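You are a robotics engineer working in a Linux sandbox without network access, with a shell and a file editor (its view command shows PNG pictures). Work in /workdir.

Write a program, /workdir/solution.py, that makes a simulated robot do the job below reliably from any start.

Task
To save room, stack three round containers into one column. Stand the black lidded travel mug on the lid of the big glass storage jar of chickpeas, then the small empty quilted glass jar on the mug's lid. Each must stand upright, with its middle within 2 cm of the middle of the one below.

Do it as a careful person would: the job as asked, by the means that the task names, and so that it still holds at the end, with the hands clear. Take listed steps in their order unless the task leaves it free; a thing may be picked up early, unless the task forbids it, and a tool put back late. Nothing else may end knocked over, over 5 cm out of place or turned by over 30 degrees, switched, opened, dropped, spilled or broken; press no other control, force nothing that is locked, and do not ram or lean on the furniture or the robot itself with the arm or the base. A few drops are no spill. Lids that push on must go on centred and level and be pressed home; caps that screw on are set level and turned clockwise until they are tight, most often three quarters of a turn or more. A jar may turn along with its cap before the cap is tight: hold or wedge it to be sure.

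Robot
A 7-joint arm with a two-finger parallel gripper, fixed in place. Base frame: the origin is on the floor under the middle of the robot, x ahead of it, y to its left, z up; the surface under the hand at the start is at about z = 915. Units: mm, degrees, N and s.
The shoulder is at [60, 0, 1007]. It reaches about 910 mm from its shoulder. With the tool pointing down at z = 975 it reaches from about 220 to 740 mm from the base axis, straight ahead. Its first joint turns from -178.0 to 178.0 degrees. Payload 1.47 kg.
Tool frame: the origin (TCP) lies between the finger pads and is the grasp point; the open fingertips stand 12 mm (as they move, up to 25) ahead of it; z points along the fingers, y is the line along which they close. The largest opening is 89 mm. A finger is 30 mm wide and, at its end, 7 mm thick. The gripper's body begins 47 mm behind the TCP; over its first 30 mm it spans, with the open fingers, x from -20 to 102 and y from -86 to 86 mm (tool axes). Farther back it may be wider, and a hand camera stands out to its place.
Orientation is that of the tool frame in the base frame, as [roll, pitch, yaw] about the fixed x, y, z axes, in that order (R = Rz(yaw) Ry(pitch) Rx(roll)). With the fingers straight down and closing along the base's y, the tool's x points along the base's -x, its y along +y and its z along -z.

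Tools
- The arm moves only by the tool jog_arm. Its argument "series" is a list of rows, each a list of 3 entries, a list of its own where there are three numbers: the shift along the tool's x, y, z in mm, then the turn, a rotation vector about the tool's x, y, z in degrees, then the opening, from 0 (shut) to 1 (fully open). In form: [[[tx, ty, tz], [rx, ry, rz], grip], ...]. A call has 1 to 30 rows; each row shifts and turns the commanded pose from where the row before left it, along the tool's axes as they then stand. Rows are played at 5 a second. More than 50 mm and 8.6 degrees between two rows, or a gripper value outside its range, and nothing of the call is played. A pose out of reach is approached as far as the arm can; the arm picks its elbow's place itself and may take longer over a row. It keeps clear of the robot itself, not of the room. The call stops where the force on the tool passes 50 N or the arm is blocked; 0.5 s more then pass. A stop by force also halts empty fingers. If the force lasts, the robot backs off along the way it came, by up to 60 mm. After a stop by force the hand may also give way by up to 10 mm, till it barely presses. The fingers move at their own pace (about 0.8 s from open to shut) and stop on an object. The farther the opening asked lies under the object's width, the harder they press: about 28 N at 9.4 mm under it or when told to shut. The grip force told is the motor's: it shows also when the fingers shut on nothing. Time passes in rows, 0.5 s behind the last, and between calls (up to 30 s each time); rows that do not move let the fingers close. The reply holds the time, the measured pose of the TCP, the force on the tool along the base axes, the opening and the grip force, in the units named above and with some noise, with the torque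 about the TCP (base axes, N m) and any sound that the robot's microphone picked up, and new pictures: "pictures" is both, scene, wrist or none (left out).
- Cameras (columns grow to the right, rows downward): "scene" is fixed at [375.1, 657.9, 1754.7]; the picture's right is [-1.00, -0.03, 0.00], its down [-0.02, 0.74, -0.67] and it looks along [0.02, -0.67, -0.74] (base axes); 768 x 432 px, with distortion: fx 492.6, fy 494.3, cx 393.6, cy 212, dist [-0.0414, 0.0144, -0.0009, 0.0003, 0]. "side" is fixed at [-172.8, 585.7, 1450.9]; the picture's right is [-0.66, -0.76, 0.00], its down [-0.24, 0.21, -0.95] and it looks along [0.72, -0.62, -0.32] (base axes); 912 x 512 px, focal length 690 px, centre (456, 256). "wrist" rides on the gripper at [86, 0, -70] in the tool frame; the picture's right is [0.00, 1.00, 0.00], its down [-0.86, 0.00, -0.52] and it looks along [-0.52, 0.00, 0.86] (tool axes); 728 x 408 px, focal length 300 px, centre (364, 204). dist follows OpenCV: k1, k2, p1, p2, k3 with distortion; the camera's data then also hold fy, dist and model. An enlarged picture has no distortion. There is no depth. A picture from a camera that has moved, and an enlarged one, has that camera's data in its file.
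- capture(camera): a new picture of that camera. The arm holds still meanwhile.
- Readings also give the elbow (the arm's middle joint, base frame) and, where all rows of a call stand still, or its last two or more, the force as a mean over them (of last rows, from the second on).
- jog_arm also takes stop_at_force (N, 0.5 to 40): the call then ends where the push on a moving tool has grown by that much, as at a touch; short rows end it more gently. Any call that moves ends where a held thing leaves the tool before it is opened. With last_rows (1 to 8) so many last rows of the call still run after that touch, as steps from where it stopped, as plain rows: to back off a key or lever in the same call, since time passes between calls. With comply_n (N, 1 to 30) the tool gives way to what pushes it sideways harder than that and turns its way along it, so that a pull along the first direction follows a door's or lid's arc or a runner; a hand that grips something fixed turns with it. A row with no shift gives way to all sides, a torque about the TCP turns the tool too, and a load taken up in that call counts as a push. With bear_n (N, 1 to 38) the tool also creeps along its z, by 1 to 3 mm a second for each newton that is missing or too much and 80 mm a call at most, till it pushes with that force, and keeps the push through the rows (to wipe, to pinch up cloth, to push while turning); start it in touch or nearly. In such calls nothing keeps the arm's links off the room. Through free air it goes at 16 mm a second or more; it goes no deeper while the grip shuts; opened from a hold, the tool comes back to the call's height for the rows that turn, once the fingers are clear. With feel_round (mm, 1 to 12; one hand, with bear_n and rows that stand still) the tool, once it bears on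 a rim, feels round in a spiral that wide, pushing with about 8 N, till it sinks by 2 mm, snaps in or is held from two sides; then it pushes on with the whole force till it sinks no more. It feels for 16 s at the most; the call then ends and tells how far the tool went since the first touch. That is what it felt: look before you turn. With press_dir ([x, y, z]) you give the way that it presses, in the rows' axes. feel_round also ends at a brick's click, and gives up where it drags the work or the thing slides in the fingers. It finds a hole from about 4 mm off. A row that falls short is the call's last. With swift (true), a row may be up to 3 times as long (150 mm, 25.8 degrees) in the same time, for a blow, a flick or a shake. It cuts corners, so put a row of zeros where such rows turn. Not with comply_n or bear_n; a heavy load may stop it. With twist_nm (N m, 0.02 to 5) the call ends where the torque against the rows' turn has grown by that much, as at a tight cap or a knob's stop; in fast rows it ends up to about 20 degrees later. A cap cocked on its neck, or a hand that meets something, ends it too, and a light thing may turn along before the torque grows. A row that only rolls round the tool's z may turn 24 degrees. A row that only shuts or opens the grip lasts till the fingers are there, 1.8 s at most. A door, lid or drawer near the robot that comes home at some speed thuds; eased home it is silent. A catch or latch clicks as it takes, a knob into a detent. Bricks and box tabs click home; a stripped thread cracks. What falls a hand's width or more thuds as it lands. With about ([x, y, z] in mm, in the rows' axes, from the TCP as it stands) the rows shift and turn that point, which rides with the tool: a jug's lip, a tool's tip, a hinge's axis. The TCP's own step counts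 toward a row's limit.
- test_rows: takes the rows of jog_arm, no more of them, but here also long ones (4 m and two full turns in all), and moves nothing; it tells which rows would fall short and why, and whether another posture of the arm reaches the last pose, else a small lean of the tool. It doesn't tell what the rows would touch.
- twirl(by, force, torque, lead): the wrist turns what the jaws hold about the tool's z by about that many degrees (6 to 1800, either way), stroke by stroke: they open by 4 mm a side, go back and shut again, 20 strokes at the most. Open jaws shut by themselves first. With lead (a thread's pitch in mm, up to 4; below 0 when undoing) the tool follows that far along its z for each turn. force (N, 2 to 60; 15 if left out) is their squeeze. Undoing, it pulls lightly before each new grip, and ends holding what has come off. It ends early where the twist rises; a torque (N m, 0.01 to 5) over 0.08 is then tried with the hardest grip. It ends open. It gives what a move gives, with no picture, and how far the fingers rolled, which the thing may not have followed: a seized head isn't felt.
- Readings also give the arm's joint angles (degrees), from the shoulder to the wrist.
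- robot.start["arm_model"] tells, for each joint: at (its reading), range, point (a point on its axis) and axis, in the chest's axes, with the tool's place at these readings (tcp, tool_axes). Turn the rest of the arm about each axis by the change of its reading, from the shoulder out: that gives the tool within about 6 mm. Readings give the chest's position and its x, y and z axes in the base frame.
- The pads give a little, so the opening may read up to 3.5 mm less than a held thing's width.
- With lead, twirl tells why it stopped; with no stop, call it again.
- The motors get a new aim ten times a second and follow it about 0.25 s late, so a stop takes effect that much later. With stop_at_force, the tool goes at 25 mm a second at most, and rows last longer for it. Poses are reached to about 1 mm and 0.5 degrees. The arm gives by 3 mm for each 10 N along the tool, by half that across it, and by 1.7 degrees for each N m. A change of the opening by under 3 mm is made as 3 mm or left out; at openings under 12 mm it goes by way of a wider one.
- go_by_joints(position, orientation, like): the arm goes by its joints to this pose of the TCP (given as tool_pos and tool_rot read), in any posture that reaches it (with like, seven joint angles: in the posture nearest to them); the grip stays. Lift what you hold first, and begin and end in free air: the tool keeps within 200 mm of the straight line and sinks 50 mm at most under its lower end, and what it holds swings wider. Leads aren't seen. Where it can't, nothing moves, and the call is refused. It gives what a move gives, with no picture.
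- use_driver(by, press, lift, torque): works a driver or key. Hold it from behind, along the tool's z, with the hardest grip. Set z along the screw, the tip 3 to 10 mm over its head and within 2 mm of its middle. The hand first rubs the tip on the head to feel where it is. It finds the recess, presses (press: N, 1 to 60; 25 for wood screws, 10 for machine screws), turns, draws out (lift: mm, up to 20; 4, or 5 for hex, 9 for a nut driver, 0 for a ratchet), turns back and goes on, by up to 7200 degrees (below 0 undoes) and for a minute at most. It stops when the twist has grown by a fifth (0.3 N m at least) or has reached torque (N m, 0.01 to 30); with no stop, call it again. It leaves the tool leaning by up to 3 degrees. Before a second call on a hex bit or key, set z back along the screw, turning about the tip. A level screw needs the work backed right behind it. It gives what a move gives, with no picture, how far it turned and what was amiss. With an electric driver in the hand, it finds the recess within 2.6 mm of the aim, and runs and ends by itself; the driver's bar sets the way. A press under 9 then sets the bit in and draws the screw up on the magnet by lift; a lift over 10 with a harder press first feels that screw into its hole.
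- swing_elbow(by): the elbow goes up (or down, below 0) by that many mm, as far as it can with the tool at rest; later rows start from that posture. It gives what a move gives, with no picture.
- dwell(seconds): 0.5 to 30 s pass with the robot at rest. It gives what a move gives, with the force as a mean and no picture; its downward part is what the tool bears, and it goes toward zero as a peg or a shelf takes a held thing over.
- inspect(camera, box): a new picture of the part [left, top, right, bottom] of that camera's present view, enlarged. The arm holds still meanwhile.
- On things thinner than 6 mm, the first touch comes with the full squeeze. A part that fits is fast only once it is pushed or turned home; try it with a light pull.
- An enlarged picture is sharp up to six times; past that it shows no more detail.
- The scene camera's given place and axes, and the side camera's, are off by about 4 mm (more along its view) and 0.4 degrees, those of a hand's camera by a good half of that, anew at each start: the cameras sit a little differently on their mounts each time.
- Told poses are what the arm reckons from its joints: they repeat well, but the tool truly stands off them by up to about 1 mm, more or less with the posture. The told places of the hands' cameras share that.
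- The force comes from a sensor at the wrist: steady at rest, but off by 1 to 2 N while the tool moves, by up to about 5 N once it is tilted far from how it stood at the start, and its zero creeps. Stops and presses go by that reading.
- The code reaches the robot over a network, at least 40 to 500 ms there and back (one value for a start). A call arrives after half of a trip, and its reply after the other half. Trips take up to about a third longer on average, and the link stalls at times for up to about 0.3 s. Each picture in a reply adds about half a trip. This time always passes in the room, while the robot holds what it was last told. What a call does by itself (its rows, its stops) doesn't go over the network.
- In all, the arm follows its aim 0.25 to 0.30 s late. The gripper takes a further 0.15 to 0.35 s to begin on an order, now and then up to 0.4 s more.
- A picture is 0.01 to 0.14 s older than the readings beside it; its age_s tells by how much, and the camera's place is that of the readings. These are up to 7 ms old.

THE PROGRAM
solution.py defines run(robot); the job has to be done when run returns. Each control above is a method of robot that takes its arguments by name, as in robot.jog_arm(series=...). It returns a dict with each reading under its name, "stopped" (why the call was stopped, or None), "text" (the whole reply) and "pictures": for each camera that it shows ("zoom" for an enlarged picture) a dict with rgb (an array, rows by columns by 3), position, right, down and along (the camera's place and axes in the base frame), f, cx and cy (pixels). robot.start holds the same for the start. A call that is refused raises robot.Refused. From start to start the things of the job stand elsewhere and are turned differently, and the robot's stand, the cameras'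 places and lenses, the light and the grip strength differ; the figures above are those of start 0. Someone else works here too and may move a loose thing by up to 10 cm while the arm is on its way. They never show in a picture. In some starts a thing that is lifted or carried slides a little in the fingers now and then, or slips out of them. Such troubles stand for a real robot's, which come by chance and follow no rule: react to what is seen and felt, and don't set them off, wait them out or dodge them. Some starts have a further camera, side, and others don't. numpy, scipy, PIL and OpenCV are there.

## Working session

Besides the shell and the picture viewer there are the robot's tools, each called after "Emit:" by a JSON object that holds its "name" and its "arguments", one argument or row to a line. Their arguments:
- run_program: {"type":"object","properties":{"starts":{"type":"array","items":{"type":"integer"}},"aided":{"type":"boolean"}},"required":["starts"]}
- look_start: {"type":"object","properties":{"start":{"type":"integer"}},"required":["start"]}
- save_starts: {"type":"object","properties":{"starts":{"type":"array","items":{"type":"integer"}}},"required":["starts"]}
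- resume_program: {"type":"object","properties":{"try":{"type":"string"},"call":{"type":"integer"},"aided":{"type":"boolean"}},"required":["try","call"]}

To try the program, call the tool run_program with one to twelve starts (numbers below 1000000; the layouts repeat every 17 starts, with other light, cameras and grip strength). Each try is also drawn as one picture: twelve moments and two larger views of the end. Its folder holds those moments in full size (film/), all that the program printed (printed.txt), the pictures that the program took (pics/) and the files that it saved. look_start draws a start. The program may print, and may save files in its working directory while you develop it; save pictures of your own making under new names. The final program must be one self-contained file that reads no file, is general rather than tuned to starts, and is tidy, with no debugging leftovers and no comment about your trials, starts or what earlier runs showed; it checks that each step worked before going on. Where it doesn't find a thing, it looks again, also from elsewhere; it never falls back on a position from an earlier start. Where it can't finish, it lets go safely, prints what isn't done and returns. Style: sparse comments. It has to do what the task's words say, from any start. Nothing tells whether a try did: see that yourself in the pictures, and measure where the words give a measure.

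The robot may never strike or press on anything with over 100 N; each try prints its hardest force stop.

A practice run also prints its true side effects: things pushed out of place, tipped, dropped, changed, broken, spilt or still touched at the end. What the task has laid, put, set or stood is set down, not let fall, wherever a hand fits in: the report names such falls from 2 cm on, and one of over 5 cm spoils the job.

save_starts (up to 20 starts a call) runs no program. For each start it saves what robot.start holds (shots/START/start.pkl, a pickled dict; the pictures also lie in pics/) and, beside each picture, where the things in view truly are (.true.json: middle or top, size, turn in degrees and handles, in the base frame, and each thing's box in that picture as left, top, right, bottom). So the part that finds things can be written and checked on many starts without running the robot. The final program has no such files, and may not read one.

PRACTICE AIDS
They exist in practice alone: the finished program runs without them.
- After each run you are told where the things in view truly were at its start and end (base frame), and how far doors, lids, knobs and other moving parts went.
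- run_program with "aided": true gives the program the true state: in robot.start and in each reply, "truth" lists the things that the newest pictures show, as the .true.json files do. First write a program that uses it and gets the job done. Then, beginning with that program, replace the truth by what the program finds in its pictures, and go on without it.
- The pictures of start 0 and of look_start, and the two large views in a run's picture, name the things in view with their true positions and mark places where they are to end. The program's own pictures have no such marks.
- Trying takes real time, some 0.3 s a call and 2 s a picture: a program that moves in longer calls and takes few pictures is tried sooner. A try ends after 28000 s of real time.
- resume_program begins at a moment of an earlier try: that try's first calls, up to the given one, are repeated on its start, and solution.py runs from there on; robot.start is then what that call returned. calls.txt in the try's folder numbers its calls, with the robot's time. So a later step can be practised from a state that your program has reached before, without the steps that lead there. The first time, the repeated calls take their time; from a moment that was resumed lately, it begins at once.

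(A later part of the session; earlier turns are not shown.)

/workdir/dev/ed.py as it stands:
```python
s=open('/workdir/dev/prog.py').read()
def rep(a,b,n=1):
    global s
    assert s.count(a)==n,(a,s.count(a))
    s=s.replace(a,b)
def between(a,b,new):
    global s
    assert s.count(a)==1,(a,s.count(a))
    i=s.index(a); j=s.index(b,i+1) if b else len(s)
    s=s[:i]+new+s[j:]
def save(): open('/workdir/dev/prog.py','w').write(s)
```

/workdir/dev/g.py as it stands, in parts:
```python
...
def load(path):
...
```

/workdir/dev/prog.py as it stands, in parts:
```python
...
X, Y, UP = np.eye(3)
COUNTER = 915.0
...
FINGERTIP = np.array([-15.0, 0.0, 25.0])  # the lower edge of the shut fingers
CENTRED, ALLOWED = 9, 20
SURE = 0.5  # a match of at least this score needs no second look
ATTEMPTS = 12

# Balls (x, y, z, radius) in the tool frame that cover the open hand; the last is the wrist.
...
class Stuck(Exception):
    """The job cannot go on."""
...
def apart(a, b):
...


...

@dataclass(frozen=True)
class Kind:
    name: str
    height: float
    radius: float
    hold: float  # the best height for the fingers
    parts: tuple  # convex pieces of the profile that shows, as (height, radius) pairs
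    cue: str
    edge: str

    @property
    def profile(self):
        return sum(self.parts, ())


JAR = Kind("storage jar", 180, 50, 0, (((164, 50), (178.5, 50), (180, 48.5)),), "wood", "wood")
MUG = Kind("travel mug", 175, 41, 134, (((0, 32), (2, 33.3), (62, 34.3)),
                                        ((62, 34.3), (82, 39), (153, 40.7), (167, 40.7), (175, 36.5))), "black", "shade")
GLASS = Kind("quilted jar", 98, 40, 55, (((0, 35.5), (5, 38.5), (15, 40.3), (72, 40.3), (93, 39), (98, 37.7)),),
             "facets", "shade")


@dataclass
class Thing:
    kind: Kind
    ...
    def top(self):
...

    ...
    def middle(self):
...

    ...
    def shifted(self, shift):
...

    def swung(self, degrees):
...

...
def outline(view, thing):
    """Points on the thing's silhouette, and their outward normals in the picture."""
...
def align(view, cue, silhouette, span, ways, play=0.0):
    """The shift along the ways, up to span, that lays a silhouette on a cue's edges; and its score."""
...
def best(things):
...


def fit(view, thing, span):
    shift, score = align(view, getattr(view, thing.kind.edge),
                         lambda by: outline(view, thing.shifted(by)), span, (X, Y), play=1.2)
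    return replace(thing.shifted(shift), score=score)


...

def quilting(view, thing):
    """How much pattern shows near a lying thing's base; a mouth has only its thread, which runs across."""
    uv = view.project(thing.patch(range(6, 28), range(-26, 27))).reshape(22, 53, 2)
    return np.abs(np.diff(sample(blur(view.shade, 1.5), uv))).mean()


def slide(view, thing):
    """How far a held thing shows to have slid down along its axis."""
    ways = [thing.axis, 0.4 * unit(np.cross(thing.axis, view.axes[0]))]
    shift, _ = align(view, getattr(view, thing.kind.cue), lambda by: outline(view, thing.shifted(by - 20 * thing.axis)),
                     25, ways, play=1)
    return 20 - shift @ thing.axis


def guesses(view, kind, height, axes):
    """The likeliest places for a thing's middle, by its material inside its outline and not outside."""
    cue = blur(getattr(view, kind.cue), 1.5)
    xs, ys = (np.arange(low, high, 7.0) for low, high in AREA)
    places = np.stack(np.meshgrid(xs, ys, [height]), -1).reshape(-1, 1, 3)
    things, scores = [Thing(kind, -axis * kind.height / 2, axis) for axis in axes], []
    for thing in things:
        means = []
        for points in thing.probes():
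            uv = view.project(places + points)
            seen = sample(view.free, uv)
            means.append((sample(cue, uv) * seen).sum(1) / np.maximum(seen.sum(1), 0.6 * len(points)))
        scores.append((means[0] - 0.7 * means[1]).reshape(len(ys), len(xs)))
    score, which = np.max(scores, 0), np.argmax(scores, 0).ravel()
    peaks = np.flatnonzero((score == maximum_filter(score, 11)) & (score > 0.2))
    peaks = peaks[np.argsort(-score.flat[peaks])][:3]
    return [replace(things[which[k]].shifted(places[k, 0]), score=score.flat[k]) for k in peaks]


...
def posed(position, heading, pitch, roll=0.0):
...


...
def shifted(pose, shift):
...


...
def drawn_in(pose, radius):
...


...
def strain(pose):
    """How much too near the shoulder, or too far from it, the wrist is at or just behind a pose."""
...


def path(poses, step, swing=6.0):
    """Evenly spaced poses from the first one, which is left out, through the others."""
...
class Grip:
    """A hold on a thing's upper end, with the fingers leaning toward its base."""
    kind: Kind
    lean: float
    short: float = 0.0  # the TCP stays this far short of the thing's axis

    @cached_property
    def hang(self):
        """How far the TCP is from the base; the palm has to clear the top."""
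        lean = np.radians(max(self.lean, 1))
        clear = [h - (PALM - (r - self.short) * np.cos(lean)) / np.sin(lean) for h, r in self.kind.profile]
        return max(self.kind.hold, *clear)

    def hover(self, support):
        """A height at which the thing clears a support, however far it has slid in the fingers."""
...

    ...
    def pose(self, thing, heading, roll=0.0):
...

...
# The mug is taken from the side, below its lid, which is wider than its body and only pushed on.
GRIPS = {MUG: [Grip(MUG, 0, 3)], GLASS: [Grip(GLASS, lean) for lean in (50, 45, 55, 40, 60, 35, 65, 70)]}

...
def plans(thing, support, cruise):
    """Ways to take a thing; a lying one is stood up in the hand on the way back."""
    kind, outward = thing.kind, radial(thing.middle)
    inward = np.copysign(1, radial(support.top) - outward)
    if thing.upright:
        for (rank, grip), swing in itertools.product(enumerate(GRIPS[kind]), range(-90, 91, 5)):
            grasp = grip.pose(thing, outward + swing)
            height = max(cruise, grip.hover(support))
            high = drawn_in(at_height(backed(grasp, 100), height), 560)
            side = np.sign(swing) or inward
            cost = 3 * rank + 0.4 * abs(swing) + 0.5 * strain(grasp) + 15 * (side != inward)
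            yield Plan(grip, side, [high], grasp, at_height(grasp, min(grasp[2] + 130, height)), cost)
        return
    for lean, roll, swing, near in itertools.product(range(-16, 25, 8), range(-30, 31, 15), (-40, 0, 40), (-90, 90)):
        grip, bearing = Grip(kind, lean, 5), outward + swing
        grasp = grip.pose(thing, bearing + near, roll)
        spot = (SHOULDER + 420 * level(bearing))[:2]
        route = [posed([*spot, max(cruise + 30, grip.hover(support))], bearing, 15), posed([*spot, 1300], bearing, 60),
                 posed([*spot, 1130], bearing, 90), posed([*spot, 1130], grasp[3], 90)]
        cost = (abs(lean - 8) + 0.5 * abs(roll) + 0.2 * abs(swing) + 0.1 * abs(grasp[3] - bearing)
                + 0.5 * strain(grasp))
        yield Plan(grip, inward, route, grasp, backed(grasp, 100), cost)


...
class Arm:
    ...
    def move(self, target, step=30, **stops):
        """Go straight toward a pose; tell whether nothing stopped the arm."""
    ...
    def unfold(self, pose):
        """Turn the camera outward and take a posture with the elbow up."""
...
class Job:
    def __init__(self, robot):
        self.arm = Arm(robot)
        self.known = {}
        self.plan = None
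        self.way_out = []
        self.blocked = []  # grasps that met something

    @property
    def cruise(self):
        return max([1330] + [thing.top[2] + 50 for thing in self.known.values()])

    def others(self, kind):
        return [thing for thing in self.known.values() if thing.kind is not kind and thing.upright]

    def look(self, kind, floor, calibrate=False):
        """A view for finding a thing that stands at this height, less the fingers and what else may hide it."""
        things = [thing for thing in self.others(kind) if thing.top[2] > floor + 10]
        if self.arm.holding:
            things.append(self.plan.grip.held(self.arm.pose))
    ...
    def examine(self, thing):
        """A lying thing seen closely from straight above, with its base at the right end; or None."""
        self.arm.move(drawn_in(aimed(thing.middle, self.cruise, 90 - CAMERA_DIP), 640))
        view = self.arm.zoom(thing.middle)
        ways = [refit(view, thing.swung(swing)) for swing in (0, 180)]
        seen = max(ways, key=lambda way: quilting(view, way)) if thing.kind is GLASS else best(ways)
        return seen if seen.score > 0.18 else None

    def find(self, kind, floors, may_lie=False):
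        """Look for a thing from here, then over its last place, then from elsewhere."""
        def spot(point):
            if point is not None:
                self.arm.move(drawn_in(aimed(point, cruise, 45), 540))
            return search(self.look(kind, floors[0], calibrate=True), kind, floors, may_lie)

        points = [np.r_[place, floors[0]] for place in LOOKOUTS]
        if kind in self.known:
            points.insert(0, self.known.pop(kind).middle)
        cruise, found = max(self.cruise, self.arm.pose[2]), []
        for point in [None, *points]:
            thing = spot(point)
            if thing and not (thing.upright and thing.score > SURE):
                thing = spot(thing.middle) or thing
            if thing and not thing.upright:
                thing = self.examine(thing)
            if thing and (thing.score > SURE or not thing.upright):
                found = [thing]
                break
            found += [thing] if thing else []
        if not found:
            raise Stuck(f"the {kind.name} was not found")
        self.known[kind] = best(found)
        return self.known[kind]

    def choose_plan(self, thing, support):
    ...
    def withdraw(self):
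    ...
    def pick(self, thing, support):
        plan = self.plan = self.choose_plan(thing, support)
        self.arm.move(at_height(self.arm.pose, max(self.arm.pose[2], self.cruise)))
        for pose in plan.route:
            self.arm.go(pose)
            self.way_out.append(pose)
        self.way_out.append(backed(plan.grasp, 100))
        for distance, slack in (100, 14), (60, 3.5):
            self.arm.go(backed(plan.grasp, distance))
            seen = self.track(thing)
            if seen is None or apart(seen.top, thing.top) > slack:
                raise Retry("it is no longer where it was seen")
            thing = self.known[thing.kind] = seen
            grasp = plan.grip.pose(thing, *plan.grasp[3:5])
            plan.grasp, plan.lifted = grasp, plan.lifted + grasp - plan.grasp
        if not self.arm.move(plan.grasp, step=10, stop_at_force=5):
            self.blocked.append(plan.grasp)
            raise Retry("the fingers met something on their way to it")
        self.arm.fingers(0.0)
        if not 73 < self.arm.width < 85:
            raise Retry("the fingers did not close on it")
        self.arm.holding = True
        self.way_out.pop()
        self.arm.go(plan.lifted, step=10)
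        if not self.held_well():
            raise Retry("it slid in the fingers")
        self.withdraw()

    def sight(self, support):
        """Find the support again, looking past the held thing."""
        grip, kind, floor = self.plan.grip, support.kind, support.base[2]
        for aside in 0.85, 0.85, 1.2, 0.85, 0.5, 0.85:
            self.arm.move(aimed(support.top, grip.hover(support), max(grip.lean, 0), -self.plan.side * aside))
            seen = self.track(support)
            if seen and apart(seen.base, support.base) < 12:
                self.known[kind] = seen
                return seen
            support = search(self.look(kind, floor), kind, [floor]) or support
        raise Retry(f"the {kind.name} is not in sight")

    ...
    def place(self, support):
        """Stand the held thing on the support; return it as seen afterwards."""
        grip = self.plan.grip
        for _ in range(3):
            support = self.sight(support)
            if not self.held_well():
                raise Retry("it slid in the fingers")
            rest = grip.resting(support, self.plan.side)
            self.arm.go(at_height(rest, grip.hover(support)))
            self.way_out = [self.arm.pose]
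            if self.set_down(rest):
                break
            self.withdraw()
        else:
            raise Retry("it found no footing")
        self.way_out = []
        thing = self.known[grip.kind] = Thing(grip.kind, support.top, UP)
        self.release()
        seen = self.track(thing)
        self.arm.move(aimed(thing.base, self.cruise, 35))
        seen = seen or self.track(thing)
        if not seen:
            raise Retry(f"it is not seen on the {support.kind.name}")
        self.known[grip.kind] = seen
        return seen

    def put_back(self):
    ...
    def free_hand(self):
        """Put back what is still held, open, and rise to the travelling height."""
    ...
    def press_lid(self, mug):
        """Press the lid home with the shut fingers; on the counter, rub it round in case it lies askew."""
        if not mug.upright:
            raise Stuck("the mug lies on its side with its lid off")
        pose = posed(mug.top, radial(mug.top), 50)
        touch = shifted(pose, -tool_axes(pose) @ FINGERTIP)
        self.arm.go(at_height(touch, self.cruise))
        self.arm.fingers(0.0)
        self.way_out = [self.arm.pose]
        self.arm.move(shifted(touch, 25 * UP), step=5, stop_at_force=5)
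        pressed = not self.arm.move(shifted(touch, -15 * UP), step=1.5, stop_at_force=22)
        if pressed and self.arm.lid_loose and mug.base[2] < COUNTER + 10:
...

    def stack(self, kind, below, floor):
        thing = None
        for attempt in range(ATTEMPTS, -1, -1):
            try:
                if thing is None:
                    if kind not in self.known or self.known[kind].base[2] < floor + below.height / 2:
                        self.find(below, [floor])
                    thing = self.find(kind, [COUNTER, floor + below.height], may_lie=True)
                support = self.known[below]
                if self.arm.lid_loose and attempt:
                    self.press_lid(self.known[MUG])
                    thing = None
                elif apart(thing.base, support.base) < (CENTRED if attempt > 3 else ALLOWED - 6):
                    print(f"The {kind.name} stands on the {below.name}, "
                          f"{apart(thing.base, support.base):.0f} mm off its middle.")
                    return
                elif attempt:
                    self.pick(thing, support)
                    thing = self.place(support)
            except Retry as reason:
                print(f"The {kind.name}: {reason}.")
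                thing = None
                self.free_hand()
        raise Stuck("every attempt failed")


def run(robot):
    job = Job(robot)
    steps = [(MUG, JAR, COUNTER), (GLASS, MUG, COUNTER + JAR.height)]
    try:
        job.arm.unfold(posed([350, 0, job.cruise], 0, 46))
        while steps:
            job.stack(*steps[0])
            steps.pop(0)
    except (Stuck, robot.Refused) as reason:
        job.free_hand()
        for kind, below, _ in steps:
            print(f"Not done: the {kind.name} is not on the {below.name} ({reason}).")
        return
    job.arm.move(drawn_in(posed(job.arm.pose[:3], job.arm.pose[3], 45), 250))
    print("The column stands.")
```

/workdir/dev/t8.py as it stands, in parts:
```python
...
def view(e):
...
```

```bash
cd /workdir/dev; cat > /tmp/e1.py <<'EOF'
import sys; sys.path.insert(0,'/workdir/dev')
from ed import *
rep("CENTRED, ALLOWED = 9, 20\n","CENTRED, ALLOWED = 13, 20\n")
rep("ATTEMPTS = 12\n","ATTEMPTS, PRESSES = 12, 3\n")
between("@dataclass(frozen=True)\nclass Kind:","@dataclass\nclass Thing:",'''@dataclass(frozen=True)
class Kind:
    name: str
    height: float
    radius: float
    parts: tuple  # convex pieces of the profile that shows, as (height, radius) pairs
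    material: str  # the View map that tells it from its surroundings
    edges: tuple  # the View maps in which its outline shows
    balance: float = 0.0  # the height of its centre of weight

    @property
    def profile(self):
        return sum(self.parts, ())


JAR = Kind("storage jar", 180, 50, (((164, 50), (178.5, 50), (180, 48.5)),), "wood", ("wood",))
MUG = Kind("travel mug", 175, 41,
           (((0, 32), (2, 33.3), (62, 34.3)), ((62, 34.3), (82, 39), (153, 40.7), (167, 40.7), (175, 36.5))),
           "black", ("shade",), balance=95)
GLASS = Kind("quilted jar", 98, 40, (((0, 35.5), (5, 38.5), (15, 40.3), (72, 40.3), (93, 39), (98, 37.7)),),
             "facets", ("shade", "facets"), balance=42)


''')
between("def fit(view, thing, span):","def quilting(",'''def fit(view, thing, edge, span):
    shift, score = align(view, getattr(view, edge), lambda by: outline(view, thing.shifted(by)), span, (X, Y), play=1.2)
    return replace(thing.shifted(shift), score=score)


def refit(view, thing, span=18):
    """The thing where it shows best near its supposed place."""
    if thing.upright:
        return best(fit(view, thing, edge, span) for edge in thing.kind.edges)
    for swings in (-16, -8, 0, 8, 16), (-4, -2, 0, 2, 4):
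        thing = best(fit(view, thing.swung(swing), "shade", span) for swing in swings)
    return thing


''')
rep('''    shift, _ = align(view, getattr(view, thing.kind.cue), lambda by: outline(view, thing.shifted(by - 20 * thing.axis)),
                     25, ways, play=1)
''','''    lowered = thing.shifted(-20 * thing.axis)
    shift, _ = align(view, view.facets, lambda by: outline(view, lowered.shifted(by)), 25, ways, play=1)
''')
rep('"""How far a held thing shows to have slid down along its axis."""','"""How far the held quilted jar shows to have slid down along its axis."""')
rep("getattr(view, kind.cue)","getattr(view, kind.material)")
rep('''    """A hold on a thing's upper end, with the fingers leaning toward its base."""
    kind: Kind
    lean: float
''','''    """A hold across a thing, with the fingers leaning toward its base."""
    kind: Kind
    hold: float  # the best height for the fingers
    lean: float
''')
rep("max(self.kind.hold, *clear)","max(self.hold, *clear)")
rep("GRIPS = {MUG: [Grip(MUG, 0, 3)], GLASS: [Grip(GLASS, lean) for","GRIPS = {MUG: [Grip(MUG, 134, 0, 3)], GLASS: [Grip(GLASS, 55, lean) for")
rep("Grip(kind, lean, 5), outward + swing","Grip(kind, kind.balance, lean, min(abs(lean), 5)), outward + swing")
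rep('''        route = [posed([*spot, max(cruise + 30, grip.hover(support))], bearing, 15), posed([*spot, 1300], bearing, 60),
                 posed([*spot, 1130], bearing, 90), posed([*spot, 1130], grasp[3], 90)]
        cost = (abs(lean - 8) + 0.5 * abs(roll) + 0.2 * abs(swing) + 0.1 * abs(grasp[3] - bearing)
                + 0.5 * strain(grasp))
''','''        route = [posed([*spot, max(cruise, 1360, grip.hover(support))], bearing, 15), posed([*spot, 1300], bearing, 60),
                 posed([*spot, 1130], bearing, 90), posed([*spot, 1130], grasp[3], 90)]
        cost = (abs(lean - 2) + 0.5 * abs(roll) + 0.2 * abs(swing) + 0.1 * abs(grasp[3] - bearing)
                + 0.5 * strain(grasp))
''')
between("        self.known = {}\n","    def others(self, kind):",'''        self.known = {}
        self.cruise = 1330.0  # the travelling height, which only ever rises
        self.plan = None
        self.way_out = []
        self.blocked = []  # grasps that met something
        self.presses = 0

    def remember(self, thing):
        self.known[thing.kind] = thing
        self.cruise = max(self.cruise, thing.top[2] + 50)
        return thing

    def covered(self, thing):
        return any(np.linalg.norm(other.base - thing.top) < 45 for other in self.others(thing.kind))

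''')
rep("return seen if seen.score > 0.18 else None","return seen if seen.score > 0.22 else None")
rep('''        self.known[kind] = best(found)
        return self.known[kind]
''','''        return self.remember(best(found))
''')
rep("            thing = self.known[thing.kind] = seen\n","            thing = self.remember(seen)\n")
rep('''                self.known[kind] = seen
                return seen
''','''                return self.remember(seen)
''')
rep('''        grip = self.plan.grip
        for _ in range(3):
''','''        grip = self.plan.grip
        self.cruise = max(self.cruise, support.top[2] + grip.kind.height + 50)
        for _ in range(3):
''')
rep("thing = self.known[grip.kind] = Thing(grip.kind, support.top, UP)","thing = self.remember(Thing(grip.kind, support.top, UP))")
rep('''        self.known[grip.kind] = seen
        return seen
''','''        return self.remember(seen)
''')
rep('''        if not mug.upright:
            raise Stuck("the mug lies on its side with its lid off")
''','''        if not mug.upright or self.presses == PRESSES:
            raise Stuck("the mug's lid has come loose and does not go back on")
        self.presses += 1
''')
rep('''        self.withdraw()
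        self.free_hand()

    def stack''','''        self.withdraw()
        self.free_hand()
        if not self.arm.lid_loose:
            self.presses = 0

    def stack''')
between("    def stack(self, kind, below, floor):",None,'''    def stack(self, kind, below, floor):
        thing = None
        for attempts_left in range(ATTEMPTS, -1, -1):
            try:
                if thing is None:
                    if below not in self.known or not self.covered(self.known[below]):
                        self.find(below, [floor])
                    thing = self.find(kind, [COUNTER, floor + below.height], may_lie=True)
                support = self.known[below]
                if self.arm.lid_loose and not self.covered(self.known[MUG]):
                    self.press_lid(self.known[MUG])
                    thing = None
                elif apart(thing.base, support.base) < CENTRED:
                    return
                elif attempts_left:
                    self.pick(thing, support)
                    thing = self.place(support)
            except Retry as reason:
                print(f"The {kind.name}: {reason}.")
                thing = None
                self.free_hand()
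        raise Stuck("every attempt failed")

    def report(self, steps):
        for kind, below, _ in steps:
            offset = apart(self.known[kind].base, self.known[below].base)
            verdict = "Done" if offset < ALLOWED else "Not done"
            print(f"{verdict}: the {kind.name} stands on the {below.name}, {offset:.0f} mm off its middle.")
        if self.arm.lid_loose:
            print("Not done: the mug's lid is loose.")


def run(robot):
    job = Job(robot)
    steps, done = [(MUG, JAR, COUNTER), (GLASS, MUG, COUNTER + JAR.height)], 0
    try:
        job.arm.unfold(posed([350, 0, job.cruise], 0, 46))
        for step in steps:
            job.stack(*step)
            done += 1
    except (Stuck, robot.Refused) as reason:
        job.free_hand()
        for kind, below, _ in steps[done:]:
            print(f"Not done: the {kind.name} is not on the {below.name} ({reason}).")
        return
    job.arm.move(drawn_in(posed(job.arm.pose[:3], job.arm.pose[3], 45), 250))
    job.report(steps)
''')
save()
EOF
python /tmp/e1.py && python -c "import prog" && awk 'length>120' prog.py; grep -n "\.cue\|\.edge\b\|kind.hold" prog.py; cat ../solution.py
```

```text
import sys
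sys.path.insert(0,'/workdir/dev')
import wrap
def run(robot): wrap.run(robot)
```

```bash
cd /workdir/dev; python - <<'EOF'
import pickle,glob,collections
C=collections.Counter()
for f in sorted(glob.glob('../runs/0[1-3]*/out.pkl')):
    log=pickle.load(open(f,'rb'))
    if not isinstance(log,list) or any(len(e)!=2 for e in log): continue
    for tag,r in log:
        if 'heard' in r.get('text','') or 'heard' in r: C['tool_pos' in r, str(r.get('heard'))]+=1
print(C)
print(log[4][1].keys(), log[4][1]['text'])
EOF
```

```text
Counter({(True, 'pop'): 25, (True, 'snap'): 16, (True, 'thud, thud'): 7, (True, 'thud'): 6, (True, 'crash'): 4})
dict_keys(['stopped', 'text', 'taken', 'truth', 'pictures']) taken
```

Emit:
{"name": "resume_program", "arguments": {
  "try": "023_start115",
  "call": 73,
  "aided": true
}}

```text
start 115: the program ran to its end; ended at 466 s after 160 calls; force stops 0; side effects: none; picture: runs/037_start115/film.png
truly, at the start (base frame, mm): travel mug middle [424.0, 248.0, 991.0], turned 24.0 degrees; glass storage jar middle [651.0, -41.0, 997.0], turned 12.0 degrees; quilted glass jar middle [413.0, -51.0, 964.0], turned 151.0 degrees; lid middle [424.0, 248.0, 1075.0], turned 24.0 degrees; lid middle [651.0, -41.0, 1082.0], turned 12.0 degrees
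truly, at the end (base frame, mm): travel mug middle [651.0, -41.0, 1171.0], turned 9.0 degrees; glass storage jar middle [651.0, -41.0, 997.0], turned 12.0 degrees; quilted glass jar middle [656.0, -38.0, 1319.0], turned -127.0 degrees; lid middle [651.0, -41.0, 1255.0], turned 9.0 degrees
truly, parts that move: top drawer slides from 0 (shut) to 575 (open) mm: 0 at the start, 0 to 0 on the way, 0 at the end; spray bottle trigger turns from 0 (shut) to 20 (open) degrees: -0 at the start, -0 to -0 on the way, -0 at the end
The quilted jar: it slipped out of the fingers.
The quilted jar: the travel mug is not in sight.
Done: the travel mug stands on the storage jar, 2 mm off its middle.
Done: the quilted jar stands on the travel mug, 2 mm off its middle.
```

Emit:
{"name": "resume_program", "arguments": {
  "try": "025_start3",
  "call": 89,
  "aided": true
}}

```text
start 3: the program ran to its end; ended at 333 s after 68 calls; force stops 0; side effects: none; picture: runs/038_start3/film.png
truly, at the start (base frame, mm): travel mug middle [559.0, 124.0, 991.0], turned -19.0 degrees; glass storage jar middle [528.0, -43.0, 997.0], turned -8.0 degrees; quilted glass jar middle [472.0, -397.0, 964.0], turned -117.0 degrees; lid middle [528.0, -43.0, 1082.0], turned -8.0 degrees; lid middle [559.0, 124.0, 1075.0], turned -19.0 degrees
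truly, at the end (base frame, mm): travel mug middle [528.0, -38.0, 1171.0], turned -29.0 degrees; glass storage jar middle [528.0, -43.0, 997.0], turned -8.0 degrees; quilted glass jar middle [530.0, -36.0, 1319.0], turned 2.0 degrees; lid middle [528.0, -38.0, 1255.0], turned -29.0 degrees; lid middle [528.0, -43.0, 1082.0], turned -8.0 degrees
truly, parts that move: kettle switch turns from 0 (shut) to 14 (open) degrees: 0 at the start, 0 to 0 on the way, 0 at the end
Done: the travel mug stands on the storage jar, 2 mm off its middle.
Done: the quilted jar stands on the travel mug, 1 mm off its middle.
```

```bash
cd /workdir/dev; python show.py ../runs/037_start115 47 165 | cut -c1-190; python show.py ../runs/038_start3 47 66 | cut -c1-190
```

```text
47 pick/track PIC t(651,-41,1171)0 g(651,-41,997)0 q(381,65,954)90
48 pick   241.1 [383.8, 59.1, 954.7] [0.2, 0.0, -0.4] 88.8 0.1 t(651,-41,1171)0 g(651,-41,997)0 q(381,65,954)90 
49 pick/fingers/stay 243.5 [383.9, 59.2, 955.1] [0.3, -0.3, -0.2] 79.2 27.9 t(651,-41,1171)0 g(651,-41,997)0 q(382,65,954)89 
50 pick   246.7 [384.3, 58.0, 1054.3] [-0.1, -0.2, -0.7] 68.3 0.0 t(651,-41,1171)0 g(651,-41,997)0 q(389,-29,955)89 ['stopped in row 10: the held thing left the tool; the command']
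51 free_hand/fingers/stay 249.2 [384.3, 57.9, 1054.6] [-0.2, -0.3, -0.7] 88.8 0.1 t(651,-41,1171)0 g(651,-41,997)0 q(390,-32,955)89 
52 free_hand 251.3 [471.2, 86.6, 1130.1] [0.4, 0.3, -0.2] 88.8 0.1 t(651,-41,1171)0 g(651,-41,997)0 q(390,-32,955)89 
53 free_hand 255.6 [471.6, 85.8, 1130.2] [-0.2, -0.1, -0.2] 88.8 0.1 t(651,-41,1171)0 g(651,-41,997)0 q(390,-32,955)89 
54 free_hand 258.4 [471.4, 85.2, 1300.4] [-0.5, -0.1, 0.1] 88.8 0.0 t(651,-41,1171)0 g(651,-41,997)0 q(390,-32,955)89 
55 free_hand 260.9 [471.0, 86.0, 1389.3] [-1.0, 0.1, -0.8] 88.8 0.0 t(651,-41,1171)0 g(651,-41,997)0 q(390,-32,955)89 
56 find/spot PIC t(651,-41,1171)0 g(651,-41,997)0 q(390,-32,955)89
57 find/spot PIC t(651,-41,1171)0 g(651,-41,997)0 q(390,-32,955)89
58 find/spot 267.7 [238.0, 34.5, 1389.0] [-0.3, 0.0, -0.5] 88.8 0.1 t(651,-41,1171)0 g(651,-41,997)0 q(390,-32,955)89 
59 find/spot PIC t(651,-41,1171)0 g(651,-41,997)0 q(390,-32,955)89
60 find/spot 272.3 [242.9, -18.0, 1388.7] [-0.4, -0.1, -0.5] 88.8 0.0 t(651,-41,1171)0 g(651,-41,997)0 q(390,-32,955)89 
61 find/spot PIC t(651,-41,1171)0 g(651,-41,997)0 q(390,-32,955)89
62 find/examine 277.7 [352.1, -28.7, 1331.6] [-0.5, 0.4, 0.0] 88.8 0.0 t(651,-41,1171)0 g(651,-41,997)0 q(390,-32,955)89 
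63 find/examine/zoom PIC t(651,-41,1171)0 g(651,-41,997)0 q(390,-32,955)89
64 find/examine/zoom PIC t(651,-41,1171)0 g(651,-41,997)0 q(390,-32,955)89
65 pick/choose_plan/reaches every row is in reach t(651,-41,1171)0 g(651,-41,997)0 q(390,-32,955)89
66 pick/choose_plan/reaches every row is in reach t(651,-41,1171)0 g(651,-41,997)0 q(390,-32,955)89
67 pick   282.2 [352.2, -27.4, 1330.0] [-0.6, 0.3, 0.0] 88.8 0.2 t(651,-41,1171)0 g(651,-41,997)0 q(390,-32,955)89 
68 pick   285.1 [355.3, -300.0, 1391.1] [-0.6, -0.9, -1.2] 88.8 0.0 t(651,-41,1171)0 g(651,-41,997)0 q(390,-32,955)89 
69 pick   287.7 [355.1, -299.9, 1300.5] [-0.2, 0.0, -0.2] 88.8 0.1 t(651,-41,1171)0 g(651,-41,997)0 q(390,-32,955)89 
70 pick   289.8 [354.1, -299.3, 1129.6] [-0.3, -0.3, -1.0] 88.8 0.2 t(651,-41,1171)0 g(651,-41,997)0 q(390,-32,955)89 
71 pick   292.1 [354.3, -299.6, 1130.4] [-0.1, 0.0, -0.2] 88.8 0.1 t(651,-41,1171)0 g(651,-41,997)0 q(390,-32,955)89 
72 pick   295.1 [389.2, -24.0, 1056.9] [-0.1, 0.1, -0.6] 88.8 0.1 t(651,-41,1171)0 g(651,-41,997)0 q(390,-32,955)89 
73 pick/track PIC t(651,-41,1171)0 g(651,-41,997)0 q(390,-32,955)89
74 pick   297.1 [390.0, -25.1, 1014.6] [-0.2, -0.2, -0.5] 88.8 0.1 t(651,-41,1171)0 g(651,-41,997)0 q(390,-32,955)89 
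75 pick/track PIC t(651,-41,1171)0 g(651,-41,997)0 q(390,-32,955)89
76 pick   301.2 [388.3, -25.2, 955.4] [-0.1, -0.2, -0.5] 88.8 0.0 t(651,-41,1171)0 g(651,-41,997)0 q(390,-32,955)89 
77 pick/fingers/stay 303.7 [388.3, -25.1, 955.7] [-0.3, -0.1, -0.1] 79.2 27.7 t(651,-41,1171)0 g(651,-41,997)0 q(389,-32,954)89 
78 pick   306.6 [390.1, -25.2, 1054.7] [-0.2, -0.8, -2.4] 79.2 27.8 t(651,-41,1171)0 g(651,-41,997)0 q(390,-31,1036)62 
79 pick/held_well PIC t(651,-41,1171)0 g(651,-41,997)0 q(390,-31,1036)62
80 pick/withdraw 310.1 [353.6, -299.1, 1129.3] [0.1, -0.2, -1.9] 79.2 27.7 t(651,-41,1171)0 g(651,-41,997)0 q(354,-305,1111)62 
81 pick/withdraw 312.4 [354.8, -299.2, 1129.5] [0.0, 0.5, -2.0] 78.5 25.9 t(651,-41,1171)0 g(651,-41,997)0 q(360,-304,1108)62 
82 pick/withdraw 314.6 [354.0, -298.9, 1300.2] [-0.4, 0.7, -2.5] 78.5 25.8 t(651,-41,1171)0 g(651,-41,997)0 q(367,-311,1285)32 
83 pick/withdraw 317.1 [354.8, -300.3, 1389.5] [-0.6, -0.3, -2.9] 78.5 25.9 t(651,-41,1171)0 g(651,-41,997)0 q(371,-316,1391)13 
84 place/sight 319.6 [578.8, -241.3, 1390.3] [-0.7, -0.4, -2.8] 78.5 25.2 t(651,-41,1171)0 g(651,-41,997)0 q(600,-242,1397)28 
85 place/sight/track PIC t(651,-41,1171)0 g(651,-41,997)0 q(600,-242,1398)28
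86 place/sight PIC t(651,-41,1171)0 g(651,-41,997)0 q(600,-242,1398)28
87 place/sight 321.9 [578.7, -242.4, 1390.3] [-0.9, -0.3, -2.8] 78.5 26.1 t(651,-41,1171)0 g(651,-41,997)0 q(600,-243,1397)28 
88 place/sight/track PIC t(651,-41,1171)0 g(651,-41,997)0 q(600,-243,1397)28
89 place/sight PIC t(651,-41,1171)0 g(651,-41,997)0 q(600,-243,1397)28
90 place/sight 324.7 [573.9, -326.6, 1389.8] [-1.1, -0.5, -3.2] 78.5 26.0 t(651,-41,1171)0 g(651,-41,997)0 q(595,-327,1397)28 
91 place/sight/track PIC t(651,-41,1171)0 g(651,-41,997)0 q(595,-327,1397)28
92 place/sight PIC t(651,-41,1171)0 g(651,-41,997)0 q(595,-327,1397)28
93 place/sight 328.3 [577.4, -243.2, 1391.4] [-1.1, -0.5, -2.9] 78.5 25.7 t(651,-41,1171)0 g(651,-41,997)0 q(599,-243,1399)28 
94 place/sight/track PIC t(651,-41,1171)0 g(651,-41,997)0 q(599,-243,1398)28
95 place/sight PIC t(651,-41,1171)0 g(651,-41,997)0 q(599,-243,1398)28
96 place/sight 331.2 [585.8, -156.9, 1388.9] [-0.9, 0.1, -3.6] 78.5 26.0 t(651,-41,1171)0 g(651,-41,997)0 q(607,-157,1396)28 
97 place/sight/track PIC t(651,-41,1171)0 g(651,-41,997)0 q(607,-158,1396)28
98 place/sight PIC t(651,-41,1171)0 g(651,-41,997)0 q(607,-158,1396)28
99 place/sight 334.1 [578.5, -241.0, 1390.4] [-0.5, 0.7, -2.8] 78.5 25.5 t(651,-41,1171)0 g(651,-41,997)0 q(600,-241,1397)28 
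100 place/sight/track PIC t(651,-41,1171)0 g(651,-41,997)0 q(599,-243,1397)28
101 place/sight PIC t(651,-41,1171)0 g(651,-41,997)0 q(599,-243,1397)28
102 free_hand/put_back 337.8 [353.7, -299.0, 1389.4] [-0.5, 0.0, -3.0] 77.9 25.3 t(651,-41,1171)0 g(651,-41,997)0 q(370,-314,1391)13 
103 free_hand/put_back 341.1 [354.3, -299.1, 1299.8] [-0.7, 0.5, -1.7] 78.5 26.0 t(651,-41,1171)0 g(651,-41,997)0 q(367,-311,1285)32 
104 free_hand/put_back 343.3 [353.1, -300.1, 1130.4] [-0.7, 0.3, -2.6] 77.5 24.0 t(651,-41,1171)0 g(651,-41,997)0 q(360,-306,1107)62 
105 free_hand/put_back 345.6 [355.1, -299.2, 1130.3] [-0.2, -0.2, -1.7] 77.5 23.9 t(651,-41,1171)0 g(651,-41,997)0 q(356,-308,1106)62 
106 free_hand/put_back 349.4 [390.8, -24.6, 1053.8] [-0.6, -0.2, -2.7] 77.5 24.4 t(651,-41,1171)0 g(651,-41,997)0 q(392,-35,1029)57 
107 free_hand/put_back/set_down 353.6 [389.5, -25.1, 996.4] [-0.5, 0.2, -1.7] 77.5 23.9 t(651,-41,1171)0 g(651,-41,997)0 q(390,-35,971)58 ['stopped in row 17: the force on the tool changed b
108 free_hand/put_back/set_down 355.3 [389.5, -25.1, 996.2] [-0.2, 0.0, -1.6] 77.5 24.1 t(651,-41,1171)0 g(651,-41,997)0 q(390,-35,971)58 ['stopped in row 4: the force on the tool changed by
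109 free_hand/put_back/set_down 356.8 [389.6, -25.1, 996.2] [-0.1, -0.1, -1.9] 77.5 23.9 t(651,-41,1171)0 g(651,-41,997)0 q(390,-35,971)58 ['stopped in row 3: the force on the tool changed b
110 free_hand/put_back/release/fingers/stay 358.8 [389.8, -25.1, 996.5] [0.1, -0.2, -0.2] 81.8 0.1 t(651,-41,1171)0 g(651,-41,997)0 q(389,-74,955)89 
111 free_hand/put_back/release 360.1 [388.7, -25.0, 992.1] [-0.4, -0.1, 0.0] 81.8 0.0 t(651,-41,1171)0 g(651,-41,997)0 q(389,-74,955)89 
112 free_hand/put_back/release/fingers/stay 362.0 [388.7, -24.9, 992.2] [-0.2, 0.0, 0.0] 88.8 0.0 t(651,-41,1171)0 g(651,-41,997)0 q(389,-74,955)89 
113 free_hand/put_back/release 364.5 [389.0, -25.2, 1067.2] [0.1, -0.2, -0.3] 88.8 0.1 t(651,-41,1171)0 g(651,-41,997)0 q(389,-74,955)89 
114 free_hand 368.5 [354.1, -299.8, 1131.2] [0.0, -0.1, -0.5] 88.8 0.2 t(651,-41,1171)0 g(651,-41,997)0 q(389,-74,955)89 
115 free_hand 370.8 [354.6, -299.4, 1129.7] [0.1, -0.3, -0.4] 88.8 0.0 t(651,-41,1171)0 g(651,-41,997)0 q(389,-74,955)89 
116 free_hand 373.7 [354.8, -298.9, 1300.1] [-0.4, 0.4, -0.1] 88.8 0.0 t(651,-41,1171)0 g(651,-41,997)0 q(389,-74,955)89 
117 free_hand 376.3 [354.2, -299.4, 1389.4] [-0.6, -0.2, -1.4] 88.8 0.0 t(651,-41,1171)0 g(651,-41,997)0 q(389,-74,955)89 
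118 free_hand 377.4 [354.4, -298.7, 1417.6] [-0.6, 0.1, -1.2] 88.8 0.0 t(651,-41,1171)0 g(651,-41,997)0 q(389,-74,955)89 
119 find/spot PIC t(651,-41,1171)0 g(651,-41,997)0 q(389,-74,955)89
120 find/spot 381.7 [555.6, -35.3, 1419.4] [-0.4, 0.3, 0.0] 88.8 0.0 t(651,-41,1171)0 g(651,-41,997)0 q(389,-74,955)89 
121 find/spot PIC t(651,-41,1171)0 g(651,-41,997)0 q(389,-74,955)89
122 find/spot PIC t(651,-41,1171)0 g(651,-41,997)0 q(389,-74,955)89
123 find/spot 388.3 [225.1, -33.7, 1419.4] [-0.7, 0.2, -0.4] 88.8 0.1 t(651,-41,1171)0 g(651,-41,997)0 q(389,-74,955)89 
124 find/spot PIC t(651,-41,1171)0 g(651,-41,997)0 q(389,-74,955)89
125 find/examine 393.7 [354.2, -65.1, 1418.4] [-0.4, -0.4, -0.1] 88.8 0.0 t(651,-41,1171)0 g(651,-41,997)0 q(389,-74,955)89 
126 find/examine/zoom PIC t(651,-41,1171)0 g(651,-41,997)0 q(389,-74,955)89
127 find/examine/zoom PIC t(651,-41,1171)0 g(651,-41,997)0 q(389,-74,955)89
128 pick/choose_plan/reaches every row is in reach t(651,-41,1171)0 g(651,-41,997)0 q(389,-74,955)89
129 pick/choose_plan/reaches every row is in reach t(651,-41,1171)0 g(651,-41,997)0 q(389,-74,955)89
130 pick   397.4 [354.2, -65.2, 1418.4] [-0.4, -0.3, 0.0] 88.8 0.0 t(651,-41,1171)0 g(651,-41,997)0 q(389,-74,955)89 
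131 pick   399.9 [468.6, -92.1, 1417.9] [-0.8, 0.1, -0.7] 88.8 0.0 t(651,-41,1171)0 g(651,-41,997)0 q(389,-74,955)89 
132 pick   403.3 [470.5, -91.3, 1299.7] [-0.3, 0.3, -0.1] 88.8 0.0 t(651,-41,1171)0 g(651,-41,997)0 q(389,-74,955)89 
133 pick   405.4 [469.9, -92.4, 1130.1] [-0.1, 0.3, -0.5] 88.8 0.1 t(651,-41,1171)0 g(651,-41,997)0 q(389,-74,955)89 
134 pick   408.9 [469.4, -91.0, 1130.0] [-0.2, -0.2, -0.5] 88.8 0.0 t(651,-41,1171)0 g(651,-41,997)0 q(389,-74,955)89 
135 pick   410.6 [390.0, -66.8, 1054.8] [-0.5, 0.2, -0.4] 88.8 0.0 t(651,-41,1171)0 g(651,-41,997)0 q(389,-74,955)89 
136 pick/track PIC t(651,-41,1171)0 g(651,-41,997)0 q(389,-74,955)89
137 pick   412.7 [388.7, -68.5, 1014.7] [-0.5, -0.2, -0.4] 88.8 0.2 t(651,-41,1171)0 g(651,-41,997)0 q(389,-74,955)89 
138 pick/track PIC t(651,-41,1171)0 g(651,-41,997)0 q(389,-74,955)89
139 pick   416.7 [389.9, -67.6, 955.9] [-0.3, 0.1, -0.5] 88.8 0.2 t(651,-41,1171)0 g(651,-41,997)0 q(389,-74,955)89 
140 pick/fingers/stay 418.9 [389.9, -67.5, 956.1] [-0.3, 0.1, -0.4] 78.9 27.2 t(651,-41,1171)0 g(651,-41,997)0 q(390,-74,954)89 
141 pick   421.8 [389.2, -67.8, 1054.7] [-0.6, 0.4, -2.5] 78.5 26.6 t(651,-41,1171)0 g(651,-41,997)0 q(390,-74,1051)89 
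142 pick/held_well PIC t(651,-41,1171)0 g(651,-41,997)0 q(390,-74,1051)89
143 pick/withdraw 424.1 [470.1, -90.8, 1130.4] [-0.3, 0.2, -2.6] 78.5 26.8 t(651,-41,1171)0 g(651,-41,997)0 q(471,-97,1127)88 
144 pick/withdraw 427.7 [470.1, -92.1, 1130.0] [-0.3, 0.0, -2.3] 78.5 27.0 t(651,-41,1171)0 g(651,-41,997)0 q(476,-94,1126)88 
145 pick/withdraw 429.8 [468.7, -91.7, 1300.4] [-0.7, 0.0, -2.1] 78.5 26.1 t(651,-41,1171)0 g(651,-41,997)0 q(476,-93,1300)58 
146 pick/withdraw 432.3 [470.7, -92.6, 1417.5] [-1.2, 0.0, -2.7] 78.5 26.8 t(651,-41,1171)0 g(651,-41,997)0 q(476,-93,1422)13 
147 place/sight 435.5 [578.7, -241.6, 1389.7] [-1.1, -1.1, -3.5] 78.5 26.0 t(651,-41,1171)0 g(651,-41,997)0 q(583,-241,1396)2 
148 place/sight/track PIC t(651,-41,1171)0 g(651,-41,997)0 q(583,-241,1396)2
149 place/held_well PIC t(651,-41,1171)0 g(651,-41,997)0 q(583,-241,1396)2
150 place  439.3 [651.8, -41.0, 1389.4] [-0.7, 0.0, -3.6] 77.9 24.8 t(651,-41,1171)0 g(651,-41,997)0 q(655,-39,1395)2 
151 place/set_down 443.0 [652.7, -39.9, 1335.9] [-0.6, -0.6, -3.4] 77.9 24.9 t(651,-41,1171)0 g(651,-41,997)0 q(656,-38,1342)1 
152 place/set_down 450.2 [652.7, -40.4, 1314.4] [-0.9, -0.3, -0.9] 77.9 25.2 t(651,-41,1171)0 g(651,-41,997)0 q(655,-38,1320)1 ['stopped in row 30: the force on the tool changed by as much '
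153 place/set_down 452.1 [652.6, -40.4, 1313.4] [-0.5, -0.6, 0.1] 77.5 24.8 t(651,-41,1171)0 g(651,-41,997)0 q(655,-38,1319)1 ['stopped in row 5: the force on the tool changed by as much a']
154 place/release/fingers/stay 454.0 [652.5, -40.3, 1313.3] [-1.0, -0.7, -1.4] 81.8 0.2 t(651,-41,1171)0 g(651,-41,997)0 q(656,-38,1319)0 
155 place/release 455.3 [653.4, -40.1, 1309.1] [-0.9, -0.4, -1.6] 81.8 0.0 t(651,-41,1171)0 g(651,-41,997)0 q(656,-38,1319)0 
156 place/release/fingers/stay 457.0 [653.4, -40.1, 1309.1] [-0.9, -0.4, -1.7] 88.8 0.0 t(651,-41,1171)0 g(651,-41,997)0 q(656,-38,1319)0 
157 place/release 459.6 [584.8, -72.8, 1309.7] [-0.5, -0.4, -1.5] 88.8 0.1 t(651,-41,1171)0 g(651,-41,997)0 q(656,-38,1319)0 
158 place/track PIC t(651,-41,1171)0 g(651,-41,997)0 q(656,-38,1319)0
159 place  462.7 [546.3, -34.6, 1417.9] [-1.0, 0.5, -0.3] 88.8 0.1 t(651,-41,1171)0 g(651,-41,997)0 q(656,-38,1319)0 
160 jog_arm 466.1 [310.2, -17.1, 1417.0] [-0.5, 0.5, -0.3] 88.8 0.0 t(651,-41,1171)0 g(651,-41,997)0 q(656,-38,1319)0 
47 pick/track PIC t(528,-38,1171)0 g(528,-43,997)0 q(477,-527,955)89
48 pick   285.1 [479.7, -520.3, 955.5] [-0.1, 0.2, 0.1] 88.9 0.0 t(528,-38,1171)0 g(528,-43,997)0 q(477,-527,955)89 
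49 pick/fingers/stay 287.8 [479.3, -520.0, 955.1] [0.0, 0.3, 0.2] 78.5 22.6 t(528,-38,1171)0 g(528,-43,997)0 q(477,-527,954)89 
50 pick   290.7 [455.3, -510.7, 1052.4] [0.1, 0.0, -1.8] 78.5 22.4 t(528,-38,1171)0 g(528,-43,997)0 q(453,-518,1052)89 
51 pick/held_well PIC t(528,-38,1171)0 g(528,-43,997)0 q(453,-517,1051)89
52 pick/withdraw 293.9 [320.1, -329.6, 1129.1] [0.3, 0.1, -1.5] 78.5 22.6 t(528,-38,1171)0 g(528,-43,997)0 q(317,-336,1128)89 
53 pick/withdraw 297.1 [319.9, -329.5, 1130.7] [0.2, -0.2, -1.6] 78.5 22.4 t(528,-38,1171)0 g(528,-43,997)0 q(324,-335,1130)89 
54 pick/withdraw 299.2 [319.8, -330.0, 1299.6] [0.3, -0.2, -2.4] 78.5 22.7 t(528,-38,1171)0 g(528,-43,997)0 q(324,-335,1303)59 
55 pick/withdraw 301.8 [320.6, -329.3, 1390.6] [0.8, -0.9, -2.7] 78.5 23.2 t(528,-38,1171)0 g(528,-43,997)0 q(322,-331,1397)14 
56 place/sight 304.5 [452.2, -238.3, 1389.0] [1.3, -1.0, -2.5] 78.0 21.6 t(528,-38,1171)0 g(528,-43,997)0 q(453,-238,1396)1 
57 place/sight/track PIC t(528,-38,1171)0 g(528,-43,997)0 q(453,-239,1396)1
58 place/held_well PIC t(528,-38,1171)0 g(528,-43,997)0 q(453,-238,1396)1
59 place  308.2 [528.1, -37.4, 1390.6] [0.7, -1.2, -2.3] 78.0 21.0 t(528,-38,1171)0 g(528,-43,997)0 q(529,-37,1397)2 
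60 place/set_down 312.0 [528.9, -36.8, 1335.4] [0.7, -1.2, -2.2] 78.0 21.2 t(528,-38,1171)0 g(528,-43,997)0 q(530,-37,1342)2 
61 place/set_down 319.4 [529.0, -36.8, 1313.0] [1.3, -1.5, 0.4] 78.0 21.5 t(528,-38,1171)0 g(528,-43,997)0 q(530,-36,1320)1 ['stopped in row 30: the force on the tool changed by as much ']
62 place/release/fingers/stay 321.4 [529.0, -36.7, 1313.0] [1.0, -1.5, -0.3] 83.2 0.1 t(528,-38,1171)0 g(528,-43,997)0 q(530,-36,1319)0 
63 place/release 322.8 [529.1, -36.7, 1309.1] [0.7, -1.4, -0.2] 83.2 0.0 t(528,-38,1171)0 g(528,-43,997)0 q(530,-36,1319)0 
64 place/release/fingers/stay 324.8 [529.1, -36.7, 1309.2] [0.8, -1.5, 0.0] 88.9 0.1 t(528,-38,1171)0 g(528,-43,997)0 q(530,-36,1319)0 
65 place/release 327.3 [460.5, -68.7, 1309.0] [0.9, -1.5, -0.1] 88.9 0.1 t(528,-38,1171)0 g(528,-43,997)0 q(530,-36,1319)0 
66 place/track PIC t(528,-38,1171)0 g(528,-43,997)0 q(530,-36,1319)0
```

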